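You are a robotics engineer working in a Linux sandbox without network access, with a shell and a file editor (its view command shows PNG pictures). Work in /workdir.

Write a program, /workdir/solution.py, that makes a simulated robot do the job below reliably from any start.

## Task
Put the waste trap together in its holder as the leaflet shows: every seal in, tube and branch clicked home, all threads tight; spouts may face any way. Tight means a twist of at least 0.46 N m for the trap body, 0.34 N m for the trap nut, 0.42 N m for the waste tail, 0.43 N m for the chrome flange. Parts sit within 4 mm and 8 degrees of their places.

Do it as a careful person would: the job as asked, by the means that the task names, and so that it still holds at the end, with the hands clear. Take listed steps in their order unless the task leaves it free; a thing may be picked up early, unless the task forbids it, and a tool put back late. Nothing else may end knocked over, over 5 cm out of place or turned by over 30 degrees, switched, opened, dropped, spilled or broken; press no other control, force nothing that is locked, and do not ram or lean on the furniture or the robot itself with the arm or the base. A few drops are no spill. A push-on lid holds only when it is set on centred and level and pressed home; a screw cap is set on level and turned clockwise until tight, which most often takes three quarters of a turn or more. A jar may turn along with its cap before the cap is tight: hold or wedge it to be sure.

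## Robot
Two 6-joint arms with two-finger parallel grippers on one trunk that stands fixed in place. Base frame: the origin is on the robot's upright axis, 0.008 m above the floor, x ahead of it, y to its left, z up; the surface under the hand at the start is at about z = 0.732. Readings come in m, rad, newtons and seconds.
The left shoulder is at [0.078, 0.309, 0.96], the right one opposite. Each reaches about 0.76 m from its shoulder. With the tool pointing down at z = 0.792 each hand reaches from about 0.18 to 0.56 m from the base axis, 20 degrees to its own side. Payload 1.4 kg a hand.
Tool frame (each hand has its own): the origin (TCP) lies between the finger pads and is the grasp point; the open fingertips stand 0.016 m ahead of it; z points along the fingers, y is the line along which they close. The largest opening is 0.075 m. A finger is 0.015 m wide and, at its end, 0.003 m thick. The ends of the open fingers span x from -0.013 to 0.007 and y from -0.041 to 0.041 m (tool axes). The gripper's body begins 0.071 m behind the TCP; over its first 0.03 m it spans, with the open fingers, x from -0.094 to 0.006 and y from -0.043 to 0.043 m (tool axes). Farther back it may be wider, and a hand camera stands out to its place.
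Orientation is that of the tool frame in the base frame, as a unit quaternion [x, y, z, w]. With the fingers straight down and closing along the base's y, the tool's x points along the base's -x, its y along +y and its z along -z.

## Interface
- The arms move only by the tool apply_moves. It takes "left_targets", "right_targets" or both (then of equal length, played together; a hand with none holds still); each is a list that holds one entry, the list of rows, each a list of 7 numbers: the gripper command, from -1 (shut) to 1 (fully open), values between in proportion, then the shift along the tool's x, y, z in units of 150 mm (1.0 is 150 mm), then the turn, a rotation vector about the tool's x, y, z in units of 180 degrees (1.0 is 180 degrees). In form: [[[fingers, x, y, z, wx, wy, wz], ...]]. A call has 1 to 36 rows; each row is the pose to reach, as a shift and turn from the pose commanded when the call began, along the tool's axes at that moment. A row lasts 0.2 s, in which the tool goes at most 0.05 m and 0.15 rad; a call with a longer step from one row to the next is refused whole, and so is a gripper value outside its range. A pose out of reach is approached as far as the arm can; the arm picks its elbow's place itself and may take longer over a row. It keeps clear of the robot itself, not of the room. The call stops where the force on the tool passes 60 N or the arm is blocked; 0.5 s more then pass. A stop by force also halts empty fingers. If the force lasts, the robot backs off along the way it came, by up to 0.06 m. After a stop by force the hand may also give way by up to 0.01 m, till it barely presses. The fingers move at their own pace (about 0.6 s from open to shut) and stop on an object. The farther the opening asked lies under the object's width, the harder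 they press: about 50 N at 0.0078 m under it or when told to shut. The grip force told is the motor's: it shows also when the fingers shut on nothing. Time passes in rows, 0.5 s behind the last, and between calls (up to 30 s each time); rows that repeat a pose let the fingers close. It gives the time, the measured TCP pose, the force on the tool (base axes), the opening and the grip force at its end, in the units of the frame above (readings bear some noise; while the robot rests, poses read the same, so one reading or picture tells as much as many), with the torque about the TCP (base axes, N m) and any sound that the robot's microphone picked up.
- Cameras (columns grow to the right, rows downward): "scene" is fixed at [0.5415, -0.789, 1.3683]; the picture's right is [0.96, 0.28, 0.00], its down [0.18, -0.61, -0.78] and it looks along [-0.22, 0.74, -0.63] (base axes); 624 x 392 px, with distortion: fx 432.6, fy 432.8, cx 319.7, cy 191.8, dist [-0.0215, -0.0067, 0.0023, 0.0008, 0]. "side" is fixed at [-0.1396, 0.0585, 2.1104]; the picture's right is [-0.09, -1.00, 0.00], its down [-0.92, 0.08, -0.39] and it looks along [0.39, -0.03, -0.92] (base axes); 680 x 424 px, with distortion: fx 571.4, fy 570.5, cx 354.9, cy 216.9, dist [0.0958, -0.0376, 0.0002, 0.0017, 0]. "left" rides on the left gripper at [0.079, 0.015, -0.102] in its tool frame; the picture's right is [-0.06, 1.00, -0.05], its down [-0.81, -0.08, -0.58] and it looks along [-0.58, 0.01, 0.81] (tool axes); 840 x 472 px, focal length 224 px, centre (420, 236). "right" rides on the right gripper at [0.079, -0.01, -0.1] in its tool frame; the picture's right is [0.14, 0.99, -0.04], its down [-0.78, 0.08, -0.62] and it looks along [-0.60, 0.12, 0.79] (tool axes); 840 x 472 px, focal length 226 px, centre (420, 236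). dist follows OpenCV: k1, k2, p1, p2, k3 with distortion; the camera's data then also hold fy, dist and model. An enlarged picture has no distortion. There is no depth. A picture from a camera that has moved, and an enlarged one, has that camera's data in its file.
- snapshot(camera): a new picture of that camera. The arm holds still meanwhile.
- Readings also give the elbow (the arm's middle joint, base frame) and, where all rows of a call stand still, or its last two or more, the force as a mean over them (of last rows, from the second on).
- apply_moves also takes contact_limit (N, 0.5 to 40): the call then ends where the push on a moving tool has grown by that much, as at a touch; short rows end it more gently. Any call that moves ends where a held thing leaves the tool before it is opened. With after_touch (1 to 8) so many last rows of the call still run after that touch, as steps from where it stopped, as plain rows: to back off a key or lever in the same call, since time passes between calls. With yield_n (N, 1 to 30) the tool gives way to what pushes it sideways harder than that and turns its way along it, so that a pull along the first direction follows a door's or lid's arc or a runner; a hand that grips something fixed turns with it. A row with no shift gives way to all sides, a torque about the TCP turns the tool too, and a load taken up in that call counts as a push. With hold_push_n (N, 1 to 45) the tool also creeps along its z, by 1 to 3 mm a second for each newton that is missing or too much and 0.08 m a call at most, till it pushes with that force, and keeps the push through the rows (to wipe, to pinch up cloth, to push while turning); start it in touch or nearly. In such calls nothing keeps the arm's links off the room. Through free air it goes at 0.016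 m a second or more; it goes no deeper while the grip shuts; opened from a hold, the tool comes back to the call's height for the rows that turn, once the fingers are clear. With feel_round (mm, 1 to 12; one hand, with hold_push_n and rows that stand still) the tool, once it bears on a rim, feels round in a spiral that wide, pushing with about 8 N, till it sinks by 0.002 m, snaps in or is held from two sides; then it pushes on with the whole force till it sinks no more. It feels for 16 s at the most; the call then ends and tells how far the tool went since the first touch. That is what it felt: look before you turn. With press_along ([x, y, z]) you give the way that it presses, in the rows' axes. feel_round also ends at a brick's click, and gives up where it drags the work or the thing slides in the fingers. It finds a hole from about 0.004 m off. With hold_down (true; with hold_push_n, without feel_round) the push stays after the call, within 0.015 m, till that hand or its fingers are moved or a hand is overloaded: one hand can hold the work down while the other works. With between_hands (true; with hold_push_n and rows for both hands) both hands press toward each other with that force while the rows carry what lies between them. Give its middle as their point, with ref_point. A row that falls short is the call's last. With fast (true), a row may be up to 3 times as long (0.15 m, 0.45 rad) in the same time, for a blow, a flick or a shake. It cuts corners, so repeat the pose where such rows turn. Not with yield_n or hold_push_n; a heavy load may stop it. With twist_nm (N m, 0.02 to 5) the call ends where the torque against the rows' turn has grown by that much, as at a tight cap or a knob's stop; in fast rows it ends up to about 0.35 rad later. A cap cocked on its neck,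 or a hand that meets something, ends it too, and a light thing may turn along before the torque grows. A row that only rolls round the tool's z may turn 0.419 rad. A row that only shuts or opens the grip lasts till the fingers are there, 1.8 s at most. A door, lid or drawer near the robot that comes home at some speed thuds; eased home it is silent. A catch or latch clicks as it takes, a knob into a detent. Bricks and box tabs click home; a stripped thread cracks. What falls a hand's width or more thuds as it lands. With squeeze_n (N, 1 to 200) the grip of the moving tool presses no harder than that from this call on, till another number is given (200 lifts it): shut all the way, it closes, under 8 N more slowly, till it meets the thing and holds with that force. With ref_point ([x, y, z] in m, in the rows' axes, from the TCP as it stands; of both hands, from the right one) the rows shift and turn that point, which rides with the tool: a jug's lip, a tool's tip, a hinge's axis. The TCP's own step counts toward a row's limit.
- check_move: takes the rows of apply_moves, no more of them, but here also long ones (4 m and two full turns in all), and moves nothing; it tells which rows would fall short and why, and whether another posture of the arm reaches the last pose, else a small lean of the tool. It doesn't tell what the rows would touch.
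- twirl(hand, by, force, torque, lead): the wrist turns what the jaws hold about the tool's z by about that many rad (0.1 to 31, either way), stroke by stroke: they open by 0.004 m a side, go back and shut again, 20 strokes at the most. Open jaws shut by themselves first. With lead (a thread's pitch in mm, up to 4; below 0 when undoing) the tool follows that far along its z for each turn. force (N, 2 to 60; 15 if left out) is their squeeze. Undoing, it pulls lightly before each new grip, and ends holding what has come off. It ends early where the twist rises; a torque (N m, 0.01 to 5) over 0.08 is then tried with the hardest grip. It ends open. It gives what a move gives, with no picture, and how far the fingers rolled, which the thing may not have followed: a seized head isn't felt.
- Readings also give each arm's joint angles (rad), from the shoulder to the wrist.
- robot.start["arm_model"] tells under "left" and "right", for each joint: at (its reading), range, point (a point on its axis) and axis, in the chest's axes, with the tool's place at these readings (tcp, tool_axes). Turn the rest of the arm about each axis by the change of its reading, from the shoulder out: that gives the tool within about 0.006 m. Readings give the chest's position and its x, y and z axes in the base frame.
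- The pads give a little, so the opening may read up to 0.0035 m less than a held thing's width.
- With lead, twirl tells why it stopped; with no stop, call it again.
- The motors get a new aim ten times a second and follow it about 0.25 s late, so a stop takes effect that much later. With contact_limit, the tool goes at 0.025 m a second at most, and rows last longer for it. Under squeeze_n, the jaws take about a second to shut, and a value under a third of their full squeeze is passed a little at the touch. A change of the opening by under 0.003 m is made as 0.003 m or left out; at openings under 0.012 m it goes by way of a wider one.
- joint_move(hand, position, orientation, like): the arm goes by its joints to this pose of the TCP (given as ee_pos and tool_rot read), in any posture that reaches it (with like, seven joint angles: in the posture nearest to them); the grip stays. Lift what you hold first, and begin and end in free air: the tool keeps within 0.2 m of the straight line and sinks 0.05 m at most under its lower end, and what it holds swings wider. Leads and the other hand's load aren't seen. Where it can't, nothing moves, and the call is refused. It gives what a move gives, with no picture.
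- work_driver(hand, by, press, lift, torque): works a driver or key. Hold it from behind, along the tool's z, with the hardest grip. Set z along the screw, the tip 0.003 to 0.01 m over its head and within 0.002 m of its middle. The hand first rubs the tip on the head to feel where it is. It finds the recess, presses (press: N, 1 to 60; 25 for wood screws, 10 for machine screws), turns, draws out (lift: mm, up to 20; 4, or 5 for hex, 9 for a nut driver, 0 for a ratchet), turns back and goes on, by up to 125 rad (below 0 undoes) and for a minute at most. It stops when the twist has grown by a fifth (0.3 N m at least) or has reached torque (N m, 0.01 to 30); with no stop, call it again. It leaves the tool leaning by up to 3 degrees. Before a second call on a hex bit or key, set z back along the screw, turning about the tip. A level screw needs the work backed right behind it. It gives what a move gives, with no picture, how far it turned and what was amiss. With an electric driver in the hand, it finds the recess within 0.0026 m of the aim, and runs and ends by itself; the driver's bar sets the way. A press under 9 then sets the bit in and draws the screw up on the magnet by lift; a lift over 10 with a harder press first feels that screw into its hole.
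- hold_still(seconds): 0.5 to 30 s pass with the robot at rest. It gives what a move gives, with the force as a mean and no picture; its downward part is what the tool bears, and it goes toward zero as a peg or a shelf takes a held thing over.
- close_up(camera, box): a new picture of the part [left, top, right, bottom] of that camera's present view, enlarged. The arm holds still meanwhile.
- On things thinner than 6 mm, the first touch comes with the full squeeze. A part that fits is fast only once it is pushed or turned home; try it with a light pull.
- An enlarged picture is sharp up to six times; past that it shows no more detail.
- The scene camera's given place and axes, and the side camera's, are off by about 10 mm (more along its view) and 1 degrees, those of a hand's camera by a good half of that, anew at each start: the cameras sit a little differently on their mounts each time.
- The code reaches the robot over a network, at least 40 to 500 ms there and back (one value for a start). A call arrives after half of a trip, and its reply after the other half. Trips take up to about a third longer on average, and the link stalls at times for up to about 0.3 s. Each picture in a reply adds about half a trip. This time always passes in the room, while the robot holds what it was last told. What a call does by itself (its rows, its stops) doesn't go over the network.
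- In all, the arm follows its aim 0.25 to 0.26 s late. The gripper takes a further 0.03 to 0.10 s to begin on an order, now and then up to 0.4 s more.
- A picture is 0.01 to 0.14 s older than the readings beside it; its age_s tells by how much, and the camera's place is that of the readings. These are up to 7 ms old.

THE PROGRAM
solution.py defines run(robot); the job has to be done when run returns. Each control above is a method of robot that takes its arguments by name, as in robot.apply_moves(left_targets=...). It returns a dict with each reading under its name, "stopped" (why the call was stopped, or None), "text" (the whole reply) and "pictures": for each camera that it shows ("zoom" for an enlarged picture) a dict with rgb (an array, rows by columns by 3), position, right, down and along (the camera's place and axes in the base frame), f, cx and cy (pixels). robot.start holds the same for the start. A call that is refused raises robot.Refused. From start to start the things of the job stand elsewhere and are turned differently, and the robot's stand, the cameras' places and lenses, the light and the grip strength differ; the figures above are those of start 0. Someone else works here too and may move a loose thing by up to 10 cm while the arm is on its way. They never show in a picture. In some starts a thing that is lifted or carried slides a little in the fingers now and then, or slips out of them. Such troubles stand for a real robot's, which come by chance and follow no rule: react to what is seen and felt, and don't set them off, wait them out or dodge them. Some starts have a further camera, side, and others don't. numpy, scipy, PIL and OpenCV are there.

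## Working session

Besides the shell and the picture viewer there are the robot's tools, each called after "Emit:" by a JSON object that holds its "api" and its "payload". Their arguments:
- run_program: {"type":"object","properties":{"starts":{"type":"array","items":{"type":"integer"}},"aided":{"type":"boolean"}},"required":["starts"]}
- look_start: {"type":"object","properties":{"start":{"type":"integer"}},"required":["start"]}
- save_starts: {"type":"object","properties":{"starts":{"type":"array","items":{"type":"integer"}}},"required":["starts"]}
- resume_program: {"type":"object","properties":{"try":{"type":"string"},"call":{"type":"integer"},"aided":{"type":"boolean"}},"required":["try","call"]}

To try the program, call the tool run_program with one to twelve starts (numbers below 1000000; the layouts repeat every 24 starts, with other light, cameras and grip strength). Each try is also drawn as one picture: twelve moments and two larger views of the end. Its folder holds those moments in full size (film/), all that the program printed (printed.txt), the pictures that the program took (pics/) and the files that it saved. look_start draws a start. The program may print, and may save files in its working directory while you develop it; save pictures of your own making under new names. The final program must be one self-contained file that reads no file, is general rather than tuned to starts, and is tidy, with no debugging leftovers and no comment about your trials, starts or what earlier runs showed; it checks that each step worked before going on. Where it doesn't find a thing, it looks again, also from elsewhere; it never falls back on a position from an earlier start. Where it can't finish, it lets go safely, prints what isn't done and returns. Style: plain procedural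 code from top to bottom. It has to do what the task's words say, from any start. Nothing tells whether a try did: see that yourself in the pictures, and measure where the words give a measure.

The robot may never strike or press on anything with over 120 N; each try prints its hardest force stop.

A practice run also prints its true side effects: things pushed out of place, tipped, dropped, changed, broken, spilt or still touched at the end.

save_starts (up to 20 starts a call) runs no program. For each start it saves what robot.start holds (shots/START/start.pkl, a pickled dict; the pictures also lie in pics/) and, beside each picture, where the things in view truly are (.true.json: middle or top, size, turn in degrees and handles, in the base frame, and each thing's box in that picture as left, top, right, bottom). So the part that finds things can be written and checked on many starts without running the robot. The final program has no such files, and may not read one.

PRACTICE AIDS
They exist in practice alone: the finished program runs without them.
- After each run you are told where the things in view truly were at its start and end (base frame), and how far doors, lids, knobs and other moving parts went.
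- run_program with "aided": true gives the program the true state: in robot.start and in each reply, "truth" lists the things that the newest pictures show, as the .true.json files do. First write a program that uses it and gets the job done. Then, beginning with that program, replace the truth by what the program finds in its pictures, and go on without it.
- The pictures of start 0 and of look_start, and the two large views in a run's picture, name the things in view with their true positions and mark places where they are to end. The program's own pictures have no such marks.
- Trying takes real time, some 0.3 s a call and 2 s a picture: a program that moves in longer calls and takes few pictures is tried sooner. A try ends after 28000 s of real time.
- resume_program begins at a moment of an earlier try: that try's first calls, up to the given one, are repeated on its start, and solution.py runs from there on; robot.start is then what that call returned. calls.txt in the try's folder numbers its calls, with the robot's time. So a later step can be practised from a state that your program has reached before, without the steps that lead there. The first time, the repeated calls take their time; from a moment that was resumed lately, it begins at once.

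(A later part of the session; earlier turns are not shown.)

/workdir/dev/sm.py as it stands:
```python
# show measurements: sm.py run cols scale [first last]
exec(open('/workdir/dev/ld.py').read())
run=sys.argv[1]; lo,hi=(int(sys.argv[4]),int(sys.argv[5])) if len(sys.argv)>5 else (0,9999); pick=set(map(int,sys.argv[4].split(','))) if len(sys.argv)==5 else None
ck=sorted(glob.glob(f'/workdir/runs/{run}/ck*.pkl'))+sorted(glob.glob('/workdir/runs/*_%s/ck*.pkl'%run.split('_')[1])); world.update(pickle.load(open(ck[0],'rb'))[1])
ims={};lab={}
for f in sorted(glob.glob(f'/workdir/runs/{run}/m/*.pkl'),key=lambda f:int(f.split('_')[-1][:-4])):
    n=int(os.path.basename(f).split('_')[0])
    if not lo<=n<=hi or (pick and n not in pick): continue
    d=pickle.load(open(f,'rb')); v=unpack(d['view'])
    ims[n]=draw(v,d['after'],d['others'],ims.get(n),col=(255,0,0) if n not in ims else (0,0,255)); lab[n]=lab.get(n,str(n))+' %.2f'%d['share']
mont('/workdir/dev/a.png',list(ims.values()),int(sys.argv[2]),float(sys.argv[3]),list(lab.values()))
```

Emit:
{"api": "run_program", "payload": {"starts": [0,1,2,3,5], "aided": true}}

```text
start 0: the program ran to its end; ended at 469 s after 207 calls; force stops 0; side effects: none; picture: runs/027_start0/film.png
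truly, at the start (base frame, m): black cup seal middle [0.354, 0.116, 0.753], turned -95.0 degrees; red pipe seal middle [0.469, 0.196, 0.753], turned -106.0 degrees; yellow slip ring middle [0.292, -0.231, 0.753], turned -83.0 degrees; blue washer middle [0.368, -0.338, 0.753], turned 91.0 degrees; overflow collar middle [0.471, -0.38, 0.753], turned -71.0 degrees; orange sink seal middle [0.379, 0.215, 0.754], turned -108.0 degrees; basin stopper middle [0.462, 0.126, 0.757], turned 157.0 degrees; trap body middle [0.453, -0.124, 0.775], turned -47.0 degrees; dip tube middle [0.563, 0.231, 0.759], turned -1.0 degrees; trap nut middle [0.309, -0.168, 0.755], turned -14.0 degrees; hose branch middle [0.526, 0.086, 0.771], turned -9.0 degrees; waste tail middle [0.463, 0.345, 0.764], turned -130.0 degrees; chrome flange middle [0.352, -0.079, 0.757], turned 10.0 degrees; trap cup middle [0.459, -0.029, 0.769], turned -101.0 degrees; green work board middle [0.417, -0.021, 0.745], turned -101.0 degrees; numbered head middle [0.643, 0.528, 0.841], turned -101.0 degrees
truly, at the end (base frame, m): black cup seal middle [0.46, -0.03, 0.789], turned -144.0 degrees; red pipe seal middle [0.469, 0.196, 0.753], turned -106.0 degrees; yellow slip ring middle [0.292, -0.231, 0.753], turned -83.0 degrees; blue washer middle [0.368, -0.338, 0.753], turned 91.0 degrees; overflow collar middle [0.471, -0.38, 0.753], turned -71.0 degrees; orange sink seal middle [0.379, 0.215, 0.754], turned -108.0 degrees; basin stopper middle [0.462, 0.126, 0.757], turned 158.0 degrees; trap body middle [0.408, 0.062, 0.769], turned -31.0 degrees; dip tube middle [0.564, 0.232, 0.759], turned 51.0 degrees; trap nut middle [0.309, -0.168, 0.755], turned -14.0 degrees; hose branch middle [0.526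, 0.086, 0.771], turned -9.0 degrees; waste tail middle [0.463, 0.345, 0.764], turned -130.0 degrees; chrome flange middle [0.352, -0.079, 0.757], turned 10.0 degrees; trap cup middle [0.459, -0.029, 0.769], turned -103.0 degrees; green work board middle [0.417, -0.021, 0.745], turned -101.0 degrees; leaflet middle [0.711, -0.079, 0.865], turned -100.0 degrees

start 1: the program ran to its end; ended at 261 s after 115 calls; force stops 0; side effects: none; picture: runs/027_start1/film.png
truly, at the start (base frame, m): black cup seal middle [0.468, 0.067, 0.757], turned -88.0 degrees; red pipe seal middle [0.575, 0.152, 0.757], turned -90.0 degrees; yellow slip ring middle [0.414, -0.285, 0.757], turned 69.0 degrees; blue washer middle [0.5, -0.389, 0.757], turned 98.0 degrees; overflow collar middle [0.577, -0.43, 0.757], turned -177.0 degrees; orange sink seal middle [0.478, 0.164, 0.758], turned -114.0 degrees; basin stopper middle [0.664, 0.26, 0.761], turned -2.0 degrees; trap body middle [0.398, 0.0, 0.779], turned 30.0 degrees; dip tube middle [0.725, 0.091, 0.763], turned -132.0 degrees; trap nut middle [0.577, -0.224, 0.759], turned -39.0 degrees; hose branch middle [0.406, -0.149, 0.775], turned -70.0 degrees; waste tail middle [0.546, 0.283, 0.768], turned -39.0 degrees; chrome flange middle [0.342, -0.351, 0.761], turned -30.0 degrees; green work board middle [0.535, -0.071, 0.749], turned -98.0 degrees; trap cup middle [0.577, -0.078, 0.773], turned -98.0 degrees
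truly, at the end (base frame, m): black cup seal middle [0.589, -0.088, 0.788], turned -151.0 degrees; red pipe seal middle [0.575, 0.152, 0.757], turned -90.0 degrees; yellow slip ring middle [0.414, -0.285, 0.757], turned 69.0 degrees; blue washer middle [0.5, -0.389, 0.757], turned 98.0 degrees; overflow collar middle [0.577, -0.43, 0.757], turned -177.0 degrees; orange sink seal middle [0.478, 0.164, 0.758], turned -114.0 degrees; basin stopper middle [0.664, 0.26, 0.761], turned -2.0 degrees; trap body middle [0.398, 0.0, 0.779], turned 30.0 degrees; dip tube middle [0.723, 0.088, 0.762], turned -123.0 degrees; trap nut middle [0.577, -0.224, 0.759], turned -39.0 degrees; hose branch middle [0.406, -0.149, 0.775], turned -70.0 degrees; waste tail middle [0.546, 0.283, 0.768], turned -39.0 degrees; chrome flange middle [0.342, -0.351, 0.761], turned -30.0 degrees; trap cup middle [0.577, -0.078, 0.773], turned -101.0 degrees; green work board middle [0.535, -0.071, 0.749], turned -98.0 degrees; leaflet middle [0.832, -0.115, 0.869], turned -98.0 degrees

start 2: the program ran to its end; ended at 395 s after 243 calls; force stops 1, the hardest at 60 N; side effects: st body is still touched; picture: runs/027_start2/film.png
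truly, at the start (base frame, m): black cup seal middle [0.288, 0.15, 0.752], turned -68.0 degrees; red pipe seal middle [0.369, -0.192, 0.754], turned -83.0 degrees; yellow slip ring middle [0.361, 0.271, 0.752], turned 104.0 degrees; blue washer middle [0.485, -0.26, 0.752], turned 115.0 degrees; overflow collar middle [0.554, 0.019, 0.752], turned 3.0 degrees; orange sink seal middle [0.271, 0.249, 0.753], turned -65.0 degrees; basin stopper middle [0.346, 0.323, 0.756], turned 172.0 degrees; trap body middle [0.444, -0.068, 0.775], turned 38.0 degrees; dip tube middle [0.421, 0.227, 0.758], turned -69.0 degrees; trap nut middle [0.486, -0.149, 0.754], turned 29.0 degrees; hose branch middle [0.483, 0.36, 0.77], turned -131.0 degrees; waste tail middle [0.36, 0.169, 0.763], turned -79.0 degrees; chrome flange middle [0.284, 0.056, 0.756], turned 3.0 degrees; trap cup middle [0.447, 0.058, 0.768], turned -77.0 degrees; green work board middle [0.405, 0.049, 0.745], turned -77.0 degrees; leaflet middle [0.696, 0.074, 0.864], turned -78.0 degrees
truly, at the end (base frame, m): black cup seal middle [0.447, 0.059, 0.789], turned -33.0 degrees; red pipe seal middle [0.369, -0.193, 0.754], turned -83.0 degrees; yellow slip ring middle [0.361, 0.271, 0.752], turned 104.0 degrees; blue washer middle [0.485, -0.26, 0.752], turned 115.0 degrees; overflow collar middle [0.554, 0.019, 0.752], turned 3.0 degrees; orange sink seal middle [0.271, 0.248, 0.753], turned -65.0 degrees; basin stopper middle [0.346, 0.323, 0.756], turned 172.0 degrees; trap body middle [0.449, 0.069, 0.846], turned 84.0 degrees; dip tube middle [0.421, 0.218, 0.758], turned -85.0 degrees; trap nut middle [0.485, -0.149, 0.754], turned 29.0 degrees; hose branch middle [0.483, 0.359, 0.77], turned -131.0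 degrees; waste tail middle [0.36, 0.169, 0.763], turned -79.0 degrees; chrome flange middle [0.284, 0.056, 0.756], turned 3.0 degrees; trap cup middle [0.447, 0.058, 0.768], turned -76.0 degrees; green work board middle [0.405, 0.049, 0.745], turned -77.0 degrees; leaflet middle [0.696, 0.074, 0.864], turned -78.0 degrees

start 3: the program ran to its end; ended at 357 s after 219 calls; force stops 0; side effects: st body is still touched; picture: runs/027_start3/film.png
truly, at the start (base frame, m): black cup seal middle [0.462, 0.212, 0.77], turned -91.0 degrees; red pipe seal middle [0.413, -0.141, 0.77], turned 76.0 degrees; yellow slip ring middle [0.574, 0.294, 0.77], turned 53.0 degrees; blue washer middle [0.48, 0.309, 0.77], turned -126.0 degrees; overflow collar middle [0.611, -0.23, 0.77], turned -174.0 degrees; orange sink seal middle [0.493, -0.242, 0.771], turned -115.0 degrees; basin stopper middle [0.507, 0.4, 0.774], turned 60.0 degrees; trap body middle [0.502, -0.088, 0.792], turned -98.0 degrees; dip tube middle [0.673, 0.227, 0.776], turned -116.0 degrees; trap nut middle [0.354, -0.252, 0.772], turned 63.0 degrees; hose branch middle [0.648, 0.365, 0.788], turned 107.0 degrees; waste tail middle [0.638, 0.161, 0.781], turned 11.0 degrees; chrome flange middle [0.449, 0.038, 0.774], turned -177.0 degrees; green work board middle [0.533, 0.075, 0.762], turned -99.0 degrees; trap cup middle [0.575, 0.068, 0.786], turned -99.0 degrees
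truly, at the end (base frame, m): black cup seal middle [0.576, 0.077, 0.808], turned -45.0 degrees; red pipe seal middle [0.404, -0.131, 0.77], turned 74.0 degrees; yellow slip ring middle [0.58, 0.299, 0.77], turned 51.0 degrees; blue washer middle [0.486, 0.317, 0.77], turned -128.0 degrees; overflow collar middle [0.599, -0.226, 0.77], turned -176.0 degrees; orange sink seal middle [0.48, -0.235, 0.771], turned -116.0 degrees; basin stopper middle [0.517, 0.407, 0.774], turned 58.0 degrees; trap body middle [0.568, 0.064, 0.852], turned -82.0 degrees; dip tube middle [0.682, 0.235, 0.776], turned 53.0 degrees; trap nut middle [0.342, -0.24, 0.772], turned 61.0 degrees; hose branch middle [0.656, 0.367, 0.788], turned 105.0 degrees; waste tail middle [0.639, 0.163, 0.781], turned 9.0 degrees; chrome flange middle [0.446, 0.047, 0.774], turned -179.0 degrees; trap cup middle [0.573, 0.073, 0.786], turned -101.0 degrees; green work board middle [0.531, 0.081, 0.762], turned -101.0 degrees; leaflet middle [0.824, 0.033, 0.882], turned -99.0 degrees

start 5: the program ran to its end; ended at 277 s after 117 calls; force stops 0; side effects: none; picture: runs/027_start5/film.png
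truly, at the start (base frame, m): black cup seal middle [0.415, 0.199, 0.752], turned -81.0 degrees; red pipe seal middle [0.462, -0.151, 0.753], turned 96.0 degrees; yellow slip ring middle [0.499, 0.311, 0.752], turned 96.0 degrees; blue washer middle [0.573, -0.23, 0.752], turned 94.0 degrees; overflow collar middle [0.678, -0.193, 0.752], turned 26.0 degrees; orange sink seal middle [0.402, 0.298, 0.753], turned 104.0 degrees; basin stopper middle [0.586, 0.442, 0.756], turned -57.0 degrees; trap body middle [0.572, -0.059, 0.775], turned 152.0 degrees; dip tube middle [0.587, 0.313, 0.758], turned -162.0 degrees; trap nut middle [0.43, 0.067, 0.754], turned 21.0 degrees; hose branch middle [0.493, 0.432, 0.77], turned -127.0 degrees; waste tail middle [0.647, 0.245, 0.763], turned -48.0 degrees; chrome flange middle [0.435, -0.22, 0.756], turned 139.0 degrees; green work board middle [0.521, 0.086, 0.745], turned -83.0 degrees; trap cup middle [0.563, 0.091, 0.768], turned -83.0 degrees
truly, at the end (base frame, m): black cup seal middle [0.573, 0.106, 0.784], turned -4.0 degrees; red pipe seal middle [0.462, -0.15, 0.753], turned 95.0 degrees; yellow slip ring middle [0.506, 0.313, 0.752], turned 95.0 degrees; blue washer middle [0.573, -0.229, 0.752], turned 93.0 degrees; overflow collar middle [0.678, -0.194, 0.752], turned 25.0 degrees; orange sink seal middle [0.408, 0.3, 0.753], turned 104.0 degrees; basin stopper middle [0.593, 0.442, 0.756], turned -58.0 degrees; trap body middle [0.574, -0.059, 0.775], turned 151.0 degrees; dip tube middle [0.583, 0.312, 0.759], turned -169.0 degrees; trap nut middle [0.434, 0.069, 0.754], turned 21.0 degrees; hose branch middle [0.501, 0.433, 0.77], turned -128.0 degrees; waste tail middle [0.653, 0.245, 0.763], turned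 -49.0 degrees; chrome flange middle [0.435, -0.218, 0.756], turned 138.0 degrees; trap cup middle [0.567, 0.092, 0.768], turned -86.0 degrees; green work board middle [0.525, 0.087, 0.745], turned -84.0 degrees; leaflet middle [0.819, 0.122, 0.865], turned -82.0 degrees
```

```bash
cd /workdir; for s in 0 1 2 3 5; do echo == $s; grep -E "RESULT|ERR|PICK|lift|hook" runs/027_start$s/log.txt | cut -c1-130; done
```

```text
== 0
#63 PICK black cup seal right lean 20 -1 t 137
  hook [4.1, 0.1, -1.3] TRUE [1.0, -1.0, 47.0] tilt 13
  hook [2.7, 0.0, -1.6] TRUE [0.0, -1.0, 47.0] tilt 14
  hook [1.9, -0.1, -2.1] TRUE [0.0, 0.0, 47.0] tilt 15
#97 lift 9 [4, 9] total -9.5 level 0.33 TRUE [2.0, -1.0, 61.0] tilt 39
#106 lift 10 [7, 6] total -0.2 level 0.24 TRUE [1.0, 0.0, 46.0] tilt 20
#114 lift 8 [7, 3] total 3.0 level 0.27 TRUE [2.0, -1.0, 45.0] tilt 19
#124 lift 11 [7, -1] total 4.5 level 0.32 TRUE [1.0, -2.0, 46.0] tilt 20
ERR the black cup seal does not sit in its place
RESULT black cup seal [1.0, -2.0, 46.0] tilt 20 depth 6.0 guess 16 t 271 16:59:25
#124 PICK trap body right lean 20 0 t 271
ERR the trap body did not go home
RESULT trap body [-60.9, 96.9, -6.5] tilt 94 depth 58.5 guess 12 t 468 17:02:22
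== 1
#63 PICK black cup seal right lean 30 -1 t 138
  hook [1.8, 0.5, -0.3] TRUE [0.0, 0.0, 48.0] tilt 13
  hook [2.0, -0.0, -0.3] TRUE [0.0, 0.0, 48.0] tilt 13
  hook [2.2, 0.7, 0.4] TRUE [0.0, 0.0, 49.0] tilt 14
#91 lift 9 [9, 2] total -4.7 level 0.28 TRUE [3.0, -2.0, 46.0] tilt 22
#99 lift 9 [9, 3] total -7.9 level 0.25 TRUE [4.0, -3.0, 46.0] tilt 24
#107 lift 10 [6, 8] total -12.0 level 0.15 TRUE [11.0, -11.0, 39.0] tilt 55
#115 lift 10 [6, 8] total -11.0 level 0.16 TRUE [12.0, -10.0, 39.0] tilt 56
ERR the black cup seal does not sit in its place
RESULT black cup seal [12.0, -10.0, 39.0] tilt 56 depth 13.0 guess 16 t 261 16:59:14
== 2
#63 PICK black cup seal left lean 15 1 t 128
ERR the grasp missed the black cup seal
#72 PICK black cup seal left lean 15 1 t 173
  hook [2.7, 0.1, -1.7] TRUE [0.0, -1.0, 48.0] tilt 14
  hook [2.6, 0.1, -1.5] TRUE [0.0, -1.0, 48.0] tilt 15
  hook [2.4, 0.0, -1.6] TRUE [0.0, -1.0, 48.0] tilt 15
#106 lift 9 [-3, 9] total 16.8 level 0.42 TRUE [-1.0, 0.0, 46.0] tilt 14
#115 lift 8 [-4, 6] total 0.3 level 0.39 TRUE [0.0, 1.0, 46.0] tilt 20
#123 lift 7 [0, 8] total 0.4 level 0.36 TRUE [0.0, 1.0, 46.0] tilt 20
#131 lift 5 [0, 6] total -0.1 level 0.38 TRUE [1.0, 2.0, 46.0] tilt 20
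ERR the black cup seal does not sit in its place
RESULT black cup seal [1.0, 2.0, 46.0] tilt 20 depth 6.0 guess 16 t 270 16:59:27
#131 PICK trap body left lean 25 0 t 270
ERR the trap body is not where it was
#140 PICK trap body left lean 15 0 t 286
ERR the trap body would not start on the trap cup
== 3
#63 PICK black cup seal left lean 30 1 t 132
  hook [3.1, -0.1, -0.5] TRUE [1.0, 2.0, 48.0] tilt 12
  hook [2.1, -0.3, 0.3] TRUE [0.0, 0.0, 49.0] tilt 14
  hook [2.2, -0.1, -1.6] TRUE [0.0, 1.0, 47.0] tilt 15
#95 lift 10 [1, 9] total -1.4 level 0.28 TRUE [1.0, 3.0, 46.0] tilt 21
#102 lift 11 [-3, 3] total -7.2 level 0.27 TRUE [3.0, 5.0, 47.0] tilt 24
#111 lift 11 [9, 0] total -7.7 level 0.22 TRUE [2.0, 5.0, 46.0] tilt 29
#122 lift 10 [9, -1] total -9.4 level 0.24 TRUE [3.0, 5.0, 46.0] tilt 29
ERR the black cup seal does not sit in its place
RESULT black cup seal [3.0, 5.0, 46.0] tilt 29 depth 6.0 guess 16 t 262 16:59:24
#122 PICK trap body left lean 35 0 t 262
ERR the trap body would not start on the trap cup
== 5
#63 PICK black cup seal left lean 30 1 t 143
  hook [1.4, 0.1, -0.9] TRUE [0.0, 0.0, 47.0] tilt 13
  hook [1.6, 0.1, -0.9] TRUE [0.0, 0.0, 48.0] tilt 13
  hook [2.1, -0.0, -0.8] TRUE [0.0, 1.0, 48.0] tilt 14
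#93 lift 13 [-2, 6] total 15.4 level 0.42 TRUE [0.0, 0.0, 49.0] tilt 14
#101 lift 11 [7, 5] total -14.4 level 0.14 TRUE [5.0, 15.0, 40.0] tilt 55
#109 lift 11 [9, 0] total -15.9 level 0.13 TRUE [6.0, 15.0, 40.0] tilt 55
#117 lift 11 [9, 0] total -15.2 level 0.11 TRUE [6.0, 14.0, 40.0] tilt 55
ERR the black cup seal does not sit in its place
RESULT black cup seal [6.0, 14.0, 40.0] tilt 55 depth 12.0 guess 16 t 276 16:59:37
```

```bash
cd /workdir && sed -n 3,22p runs/027_start5/log.txt | cut -c1-150; python3 dev/sm.py 027_start5 4 0.47 79 102 && cp dev/a.png dev/b.png; python3 dev/sm.py 027_start1 4 0.47 77 100; python3 -c "
import cv2,numpy as np
a,b=cv2.imread('dev/a.png'),cv2.imread('dev/b.png'); cv2.imwrite('dev/a.png',np.vstack([b,a]))"
```

```text
#63 PICK black cup seal left lean 30 1 t 143
  settle 1 [-2.6, 0.2, 1.4] [0.2, -0.3, 0.3]
#71 picked gap 1.6 off [-0.1, -1.0, 0.5] [1.3, -1.5, -0.7]
#73 joint [3.1, 5.0, 28.1] F [-2.4, 1.9, -0.1] axis [-0.5, 0.8] TRUE [4.0, 4.0, 81.0] tilt 12 cup tilt 0
  settle 0 [-0.7, -0.6, 0.2] [-0.7, -0.6, 0.2]
#75 joint [-0.7, 2.8, 4.8] F [-0.9, 0.8, 0.5] axis [-0.4, 0.7] TRUE [-1.0, 4.0, 58.0] tilt 13 cup tilt 0
  settle 3 [-0.7, -0.1, 8.0] [0.3, 0.2, -0.6]
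#79 joint [-0.2, 2.7, -3.1] F [0.1, 0.4, 0.8] axis [0.7, 0.4] TRUE [0.0, 3.0, 50.0] tilt 12 cup tilt 0
  settle 3 [-0.0, 4.8, 0.1] [0.2, 1.4, -1.0]
  hook [1.4, 0.1, -0.9] TRUE [0.0, 0.0, 47.0] tilt 13
  settle 3 [0.1, 1.4, -0.9] [0.1, 1.0, -0.9]
  hook [1.6, 0.1, -0.9] TRUE [0.0, 0.0, 48.0] tilt 13
  settle 3 [0.1, 1.6, -0.9] [0.5, 1.5, -1.2]
  hook [2.1, -0.0, -0.8] TRUE [0.0, 1.0, 48.0] tilt 14
#93 lift 13 [-2, 6] total 15.4 level 0.42 TRUE [0.0, 0.0, 49.0] tilt 14
  settle 1 [2.8, 0.3, 5.1] [-0.0, -0.2, 1.3]
#98 tamp l p [-5.9, 4.9, 54.5] a-q [0.2, -0.9, -0.0, -0.9, -0.9, 0.5] F [-1.6, 1.1, -0.1] Tz 0.07 g 52.8 0.2  
    TRUE [5.0, 15.0, 40.0] tilt 55 cup tilt 0
#101 lift 11 [7, 5] total -14.4 level 0.14 TRUE [5.0, 15.0, 40.0] tilt 55
  settle 1 [4.5, 0.0, 6.7] [1.0, -0.2, 1.8]
```

View /workdir/dev/a.png

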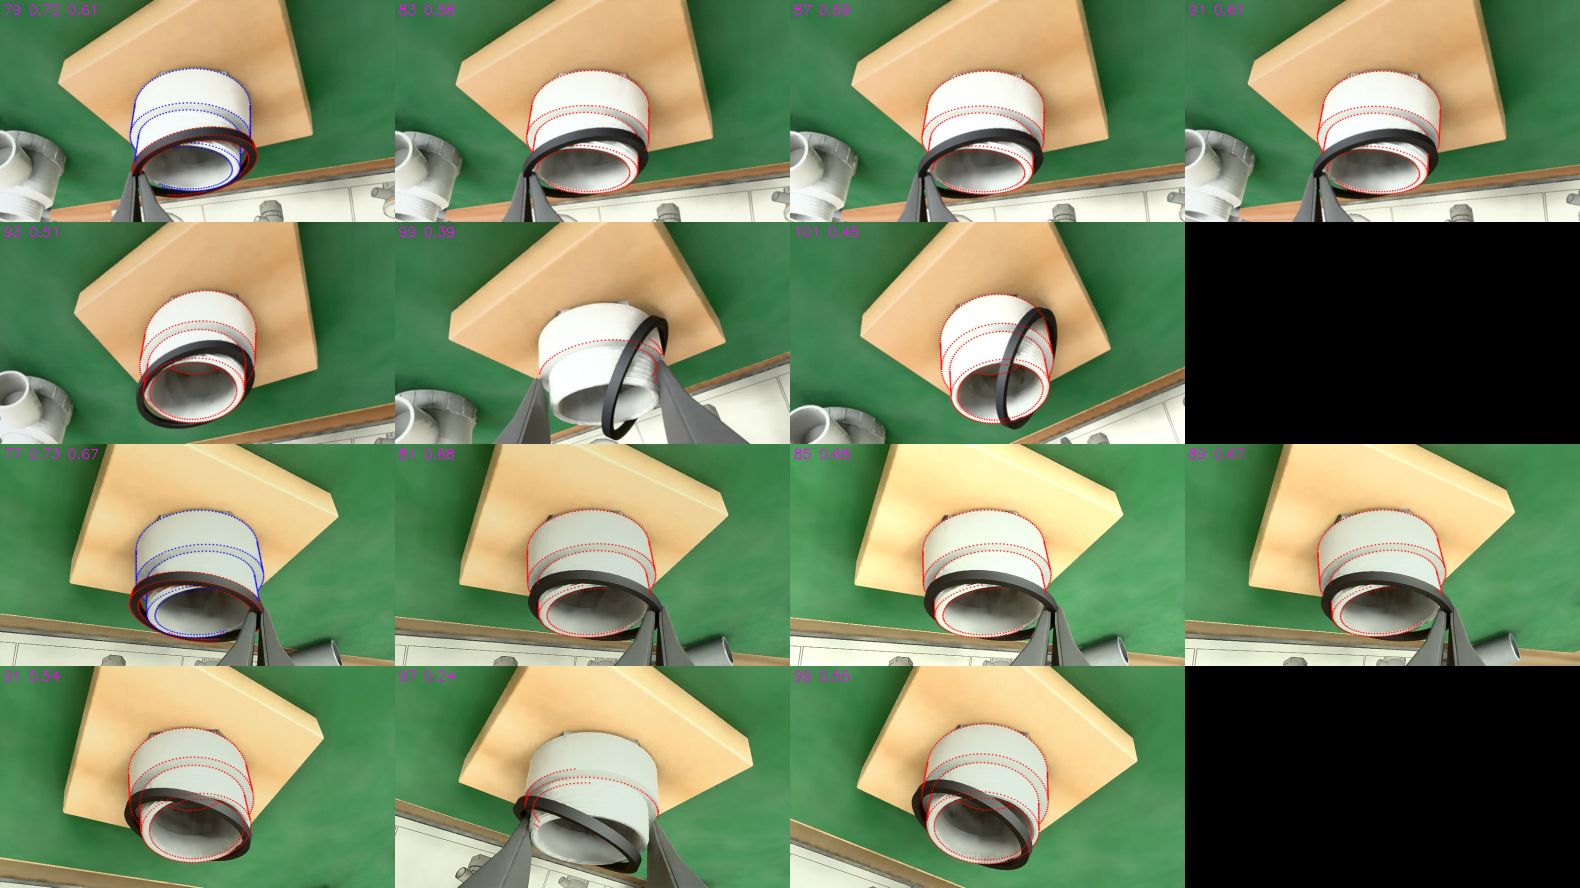

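```bash
cd /workdir && sed -n 3,9p runs/027_start2/log.txt | cut -c1-170; grep -A24 "#140 PICK" runs/027_start2/log.txt | cut -c1-150; grep -A22 "#124 PICK" runs/027_start0/log.txt | cut -c1-150; grep -h guesses runs/027_start*/log.txt; grep -h -A2 "PICK black" runs/027_start[013]/log.txt
```

```text
#63 PICK black cup seal left lean 15 1 t 128
  settle 3 [-2.4, -1.3, 1.5] [-0.6, -0.2, 0.7]
ERR the grasp missed the black cup seal
#72 PICK black cup seal left lean 15 1 t 173
  settle 4 [0.3, -0.6, 3.8] [-0.2, -0.3, 3.4]
#82 picked gap 3.5 off [-2.6, -0.7, -2.1] [-0.3, -2.6, 0.1]
#84 joint [-3.1, 4.2, 33.0] F [-1.7, 0.7, -0.1] axis [0.9, 0.5] TRUE [-1.0, 5.0, 84.0] tilt 11 cup tilt 0
#140 PICK trap body left lean 15 0 t 286
  settle 3 [1.0, -0.6, 3.7] [-0.2, 0.1, -1.1]
#150 picked gap 39.8 off [-1.5, -0.5, -1.6] [2.1, -0.4, -0.5]
#152 joint [-8.3, -3.3, 25.4] F [0.0, -0.2, -0.2] axis [0.4, -2.5] TRUE [-15.0, 2.0, 82.0] tilt 8 cup tilt 0
  settle 3 [3.7, 0.2, 1.6] [-0.8, 0.6, -0.3]
#157 joint [-5.6, 0.1, 10.8] F [-1.2, 1.2, -1.7] axis [0.9, 0.1] TRUE [-9.0, 4.0, 64.0] tilt 7 cup tilt 0
  settle 1 [-2.2, 0.1, 2.8] [1.0, 0.4, -0.5]
#159 joint [-2.8, 0.2, 8.4] F [-1.6, 1.0, 0.1] axis [1.1, 0.3] TRUE [-6.0, 3.0, 61.0] tilt 7 cup tilt 0
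  settle 4 [0.7, 0.2, 8.9] [3.2, -1.3, 2.3]
   (dbg)
#164 joint [-0.6, -1.6, 2.0] F [-0.8, 1.5, 4.7] axis [0.9, 0.2] TRUE [-5.0, -0.0, 54.0] tilt 6 cup tilt 0
   (dbg)
#166 joint [-0.7, -1.6, 1.6] F [-1.8, -0.1, 1.1] axis [0.8, 0.3] TRUE [-5.0, 2.0, 54.0] tilt 7 cup tilt 0
#168 joint [1.1, -3.0, 0.8] F [-0.6, -1.2, 2.1] axis [1.0, 0.3] TRUE [-0.0, -2.0, 53.0] tilt 1 cup tilt 0
  settle 4 [-4.4, 0.0, -2.8] [8.4, 0.2, 1.0]
#175 joint [4.4, 1.4, 8.1] F [1.7, -1.4, -1.1] axis [0.9, 0.3] TRUE [-0.0, 2.0, 60.0] tilt 10 cup tilt 0
  settle 2 [7.8, 1.3, 0.1] [0.3, -0.2, -1.3]
#178 joint [-2.7, 0.6, 6.7] F [1.0, -0.7, -0.7] axis [0.9, 0.4] TRUE [-6.0, 5.0, 59.0] tilt 9 cup tilt 0
  settle 4 [0.8, 0.6, 7.2] [2.9, -1.8, 3.2]
   (dbg)
#183 joint [-1.1, -0.3, 3.3] F [-1.5, 1.8, 3.3] axis [1.0, -0.2] TRUE [-5.0, 4.0, 55.0] tilt 9 cup tilt 0
   (dbg)
#185 joint [-1.0, -0.3, 3.4] F [-2.8, 0.8, 2.5] axis [1.0, -0.1] TRUE [-5.0, 4.0, 55.0] tilt 9 cup tilt 0
#187 joint [0.9, -1.5, 0.5] F [0.3, -0.8, 5.2] axis [2.5, -0.5] TRUE [-0.0, -1.0, 54.0] tilt 1 cup tilt 3
  settle 2 [-3.8, 0.3, -4.6] [0.8, -0.3, -0.2]
#124 PICK trap body right lean 20 0 t 271
  settle 1 [1.1, 0.6, 3.0] [-0.8, 0.0, -1.3]
#131 picked gap 43.5 off [-3.2, 0.2, -2.7] [0.2, -0.6, -0.1]
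#133 joint [-1.7, -0.1, 23.8] F [-1.3, -0.4, -1.1] axis [0.4, -0.4] TRUE [-6.0, -4.0, 78.0] tilt 7 cup tilt 0
  settle 4 [-2.2, 0.1, -1.8] [-0.3, 0.9, -0.1]
#139 joint [-3.8, 0.9, 8.9] F [1.4, 0.9, -1.3] axis [0.5, -0.1] TRUE [-8.0, -5.0, 62.0] tilt 8 cup tilt 0
  settle 5 [-0.3, 0.9, 9.4] [1.1, 0.1, 1.6]
   (dbg)
#145 joint [-2.1, 1.4, 0.7] F [-0.4, -0.5, 1.6] axis [0.5, -0.1] TRUE [-6.0, -3.0, 54.0] tilt 8 cup tilt 0
   (dbg)
#147 joint [-2.0, 1.5, 0.4] F [-1.6, 0.6, 0.6] axis [0.7, 0.0] TRUE [-6.0, -2.0, 54.0] tilt 8 cup tilt 0
#149 joint [0.5, 3.8, -3.7] F [-0.4, 0.4, 2.6] axis [1.1, -0.2] TRUE [-1.0, 3.0, 52.0] tilt 1 cup tilt 4
#150 slid r p [-5.1, 0.2, 115.2] a-q [-0.1, 1.7, 1.1, 0.2, -1.1, -0.0] F [-2.4, -1.7, 4.2] Tz 0.07 g 43.2 47.5  
    TRUE [-2.0, 3.0, 53.0] tilt 1 cup tilt 3
  stroke 33..-56 turned 90 twist -0.03 [1.0, 2.0, 1.1] 43.2  
  settle 4 [0.7, 1.1, 4.0] [-2.3, -0.2, -0.7]
  stroke 123..-56 turned 270 twist 0.01 [-1.3, -0.4, -1.0] 40.2  
  settle 4 [2.5, -0.4, 3.5] [-1.6, 0.4, -0.2]
  stroke 123..-56 turned 450 twist -0.01 [-0.9, -1.5, -0.2] 0.0  
  settle 4 [2.2, 0.6, 2.8] [-4.7, 0.4, -2.4]
  stroke 123..-56 turned 630 twist 0.01 [1.8, 1.4, 0.0] 0.0  
  settle 4 [0.9, 0.2, 2.2] [-0.6, -0.6, 0.8]
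  stroke 123..-56 turned 810 twist -0.01 [0.4, 0.2, -0.9] 0.0  
  guesses [([359.0, -42.0, 736.0], [0.0, 0.0, 1.0], 0.38), ([588.0, -7.0, 771.0], [-0.0, 1.0, 0.0], 0.31), ([563.0, 122.0, 767.0], [0.2, -1.0, 0.0], 0.3), ([350.0, -33.0, 805.0], [0.0, 0.0, -1.0], 0.17)]
#63 PICK black cup seal right lean 20 -1 t 137
  settle 2 [0.7, 1.3, 4.0] [-1.1, 0.2, -0.1]
#71 picked gap 2.4 off [-1.3, -0.3, 0.9] [2.6, -2.3, -0.8]
--
#63 PICK black cup seal right lean 30 -1 t 138
  settle 1 [0.2, 0.4, 2.0] [-0.2, -1.1, 0.2]
#70 picked gap 1.9 off [-2.9, 1.1, 2.2] [0.2, 0.6, -0.1]
--
#63 PICK black cup seal left lean 30 1 t 132
  settle 1 [-0.2, -0.3, 2.0] [0.0, 0.3, -0.1]
#71 picked gap 2.0 off [-0.4, -1.0, 1.0] [1.9, -0.1, -1.1]
```

```bash
cd /workdir && wc -l src/*.py dev/*.py && ls runs | tail -20
```

```text
    92 src/a_kin.py
   228 src/b_arm.py
    58 src/d_shape.py
   242 src/e_fit.py
   113 src/f_cal.py
   243 src/g_find.py
   216 src/h_plan.py
    63 src/i_survey.py
   181 src/j_work.py
   310 src/k_fit.py
    38 dev/an1.py
    19 dev/an2.py
     8 dev/an3.py
    11 dev/an4.py
     7 dev/an5.py
    29 dev/ba.py
    45 dev/ba2.py
    47 dev/base0.py
    80 dev/dbg.py
    18 dev/e1.py
    34 dev/e2.py
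    39 dev/e3.py
    15 dev/e4.py
    27 dev/e5.py
     4 dev/e6.py
    25 dev/e7.py
     4 dev/e8.py
    17 dev/e9.py
    14 dev/f1.py
    18 dev/f2.py
    35 dev/kin.py
    50 dev/ld.py
    49 dev/mock.py
    10 dev/mont.py
    42 dev/prof.py
     9 dev/r1.py
    22 dev/r2.py
    18 dev/r3.py
     6 dev/r4.py
    11 dev/sm.py
     6 dev/t1.py
    11 dev/t10.py
    10 dev/t11.py
     7 dev/t12.py
    31 dev/t2.py
    10 dev/t3.py
    12 dev/t4.py
    15 dev/t5.py
    12 dev/t6.py
    12 dev/t7.py
    11 dev/t8.py
    13 dev/t9.py
    10 dev/tab.py
     9 dev/tab2.py
    11 dev/tab3.py
     9 dev/truth.py
    67 dev/x.py
  2753 total
017_start2
018_start0
019_start1
020_start0
021_start0
022_start0
023_start0
024_start0
025_start0
025_start1
025_start2
025_start3
025_start5
026_start0
026_start3
027_start0
027_start1
027_start2
027_start3
027_start5
```

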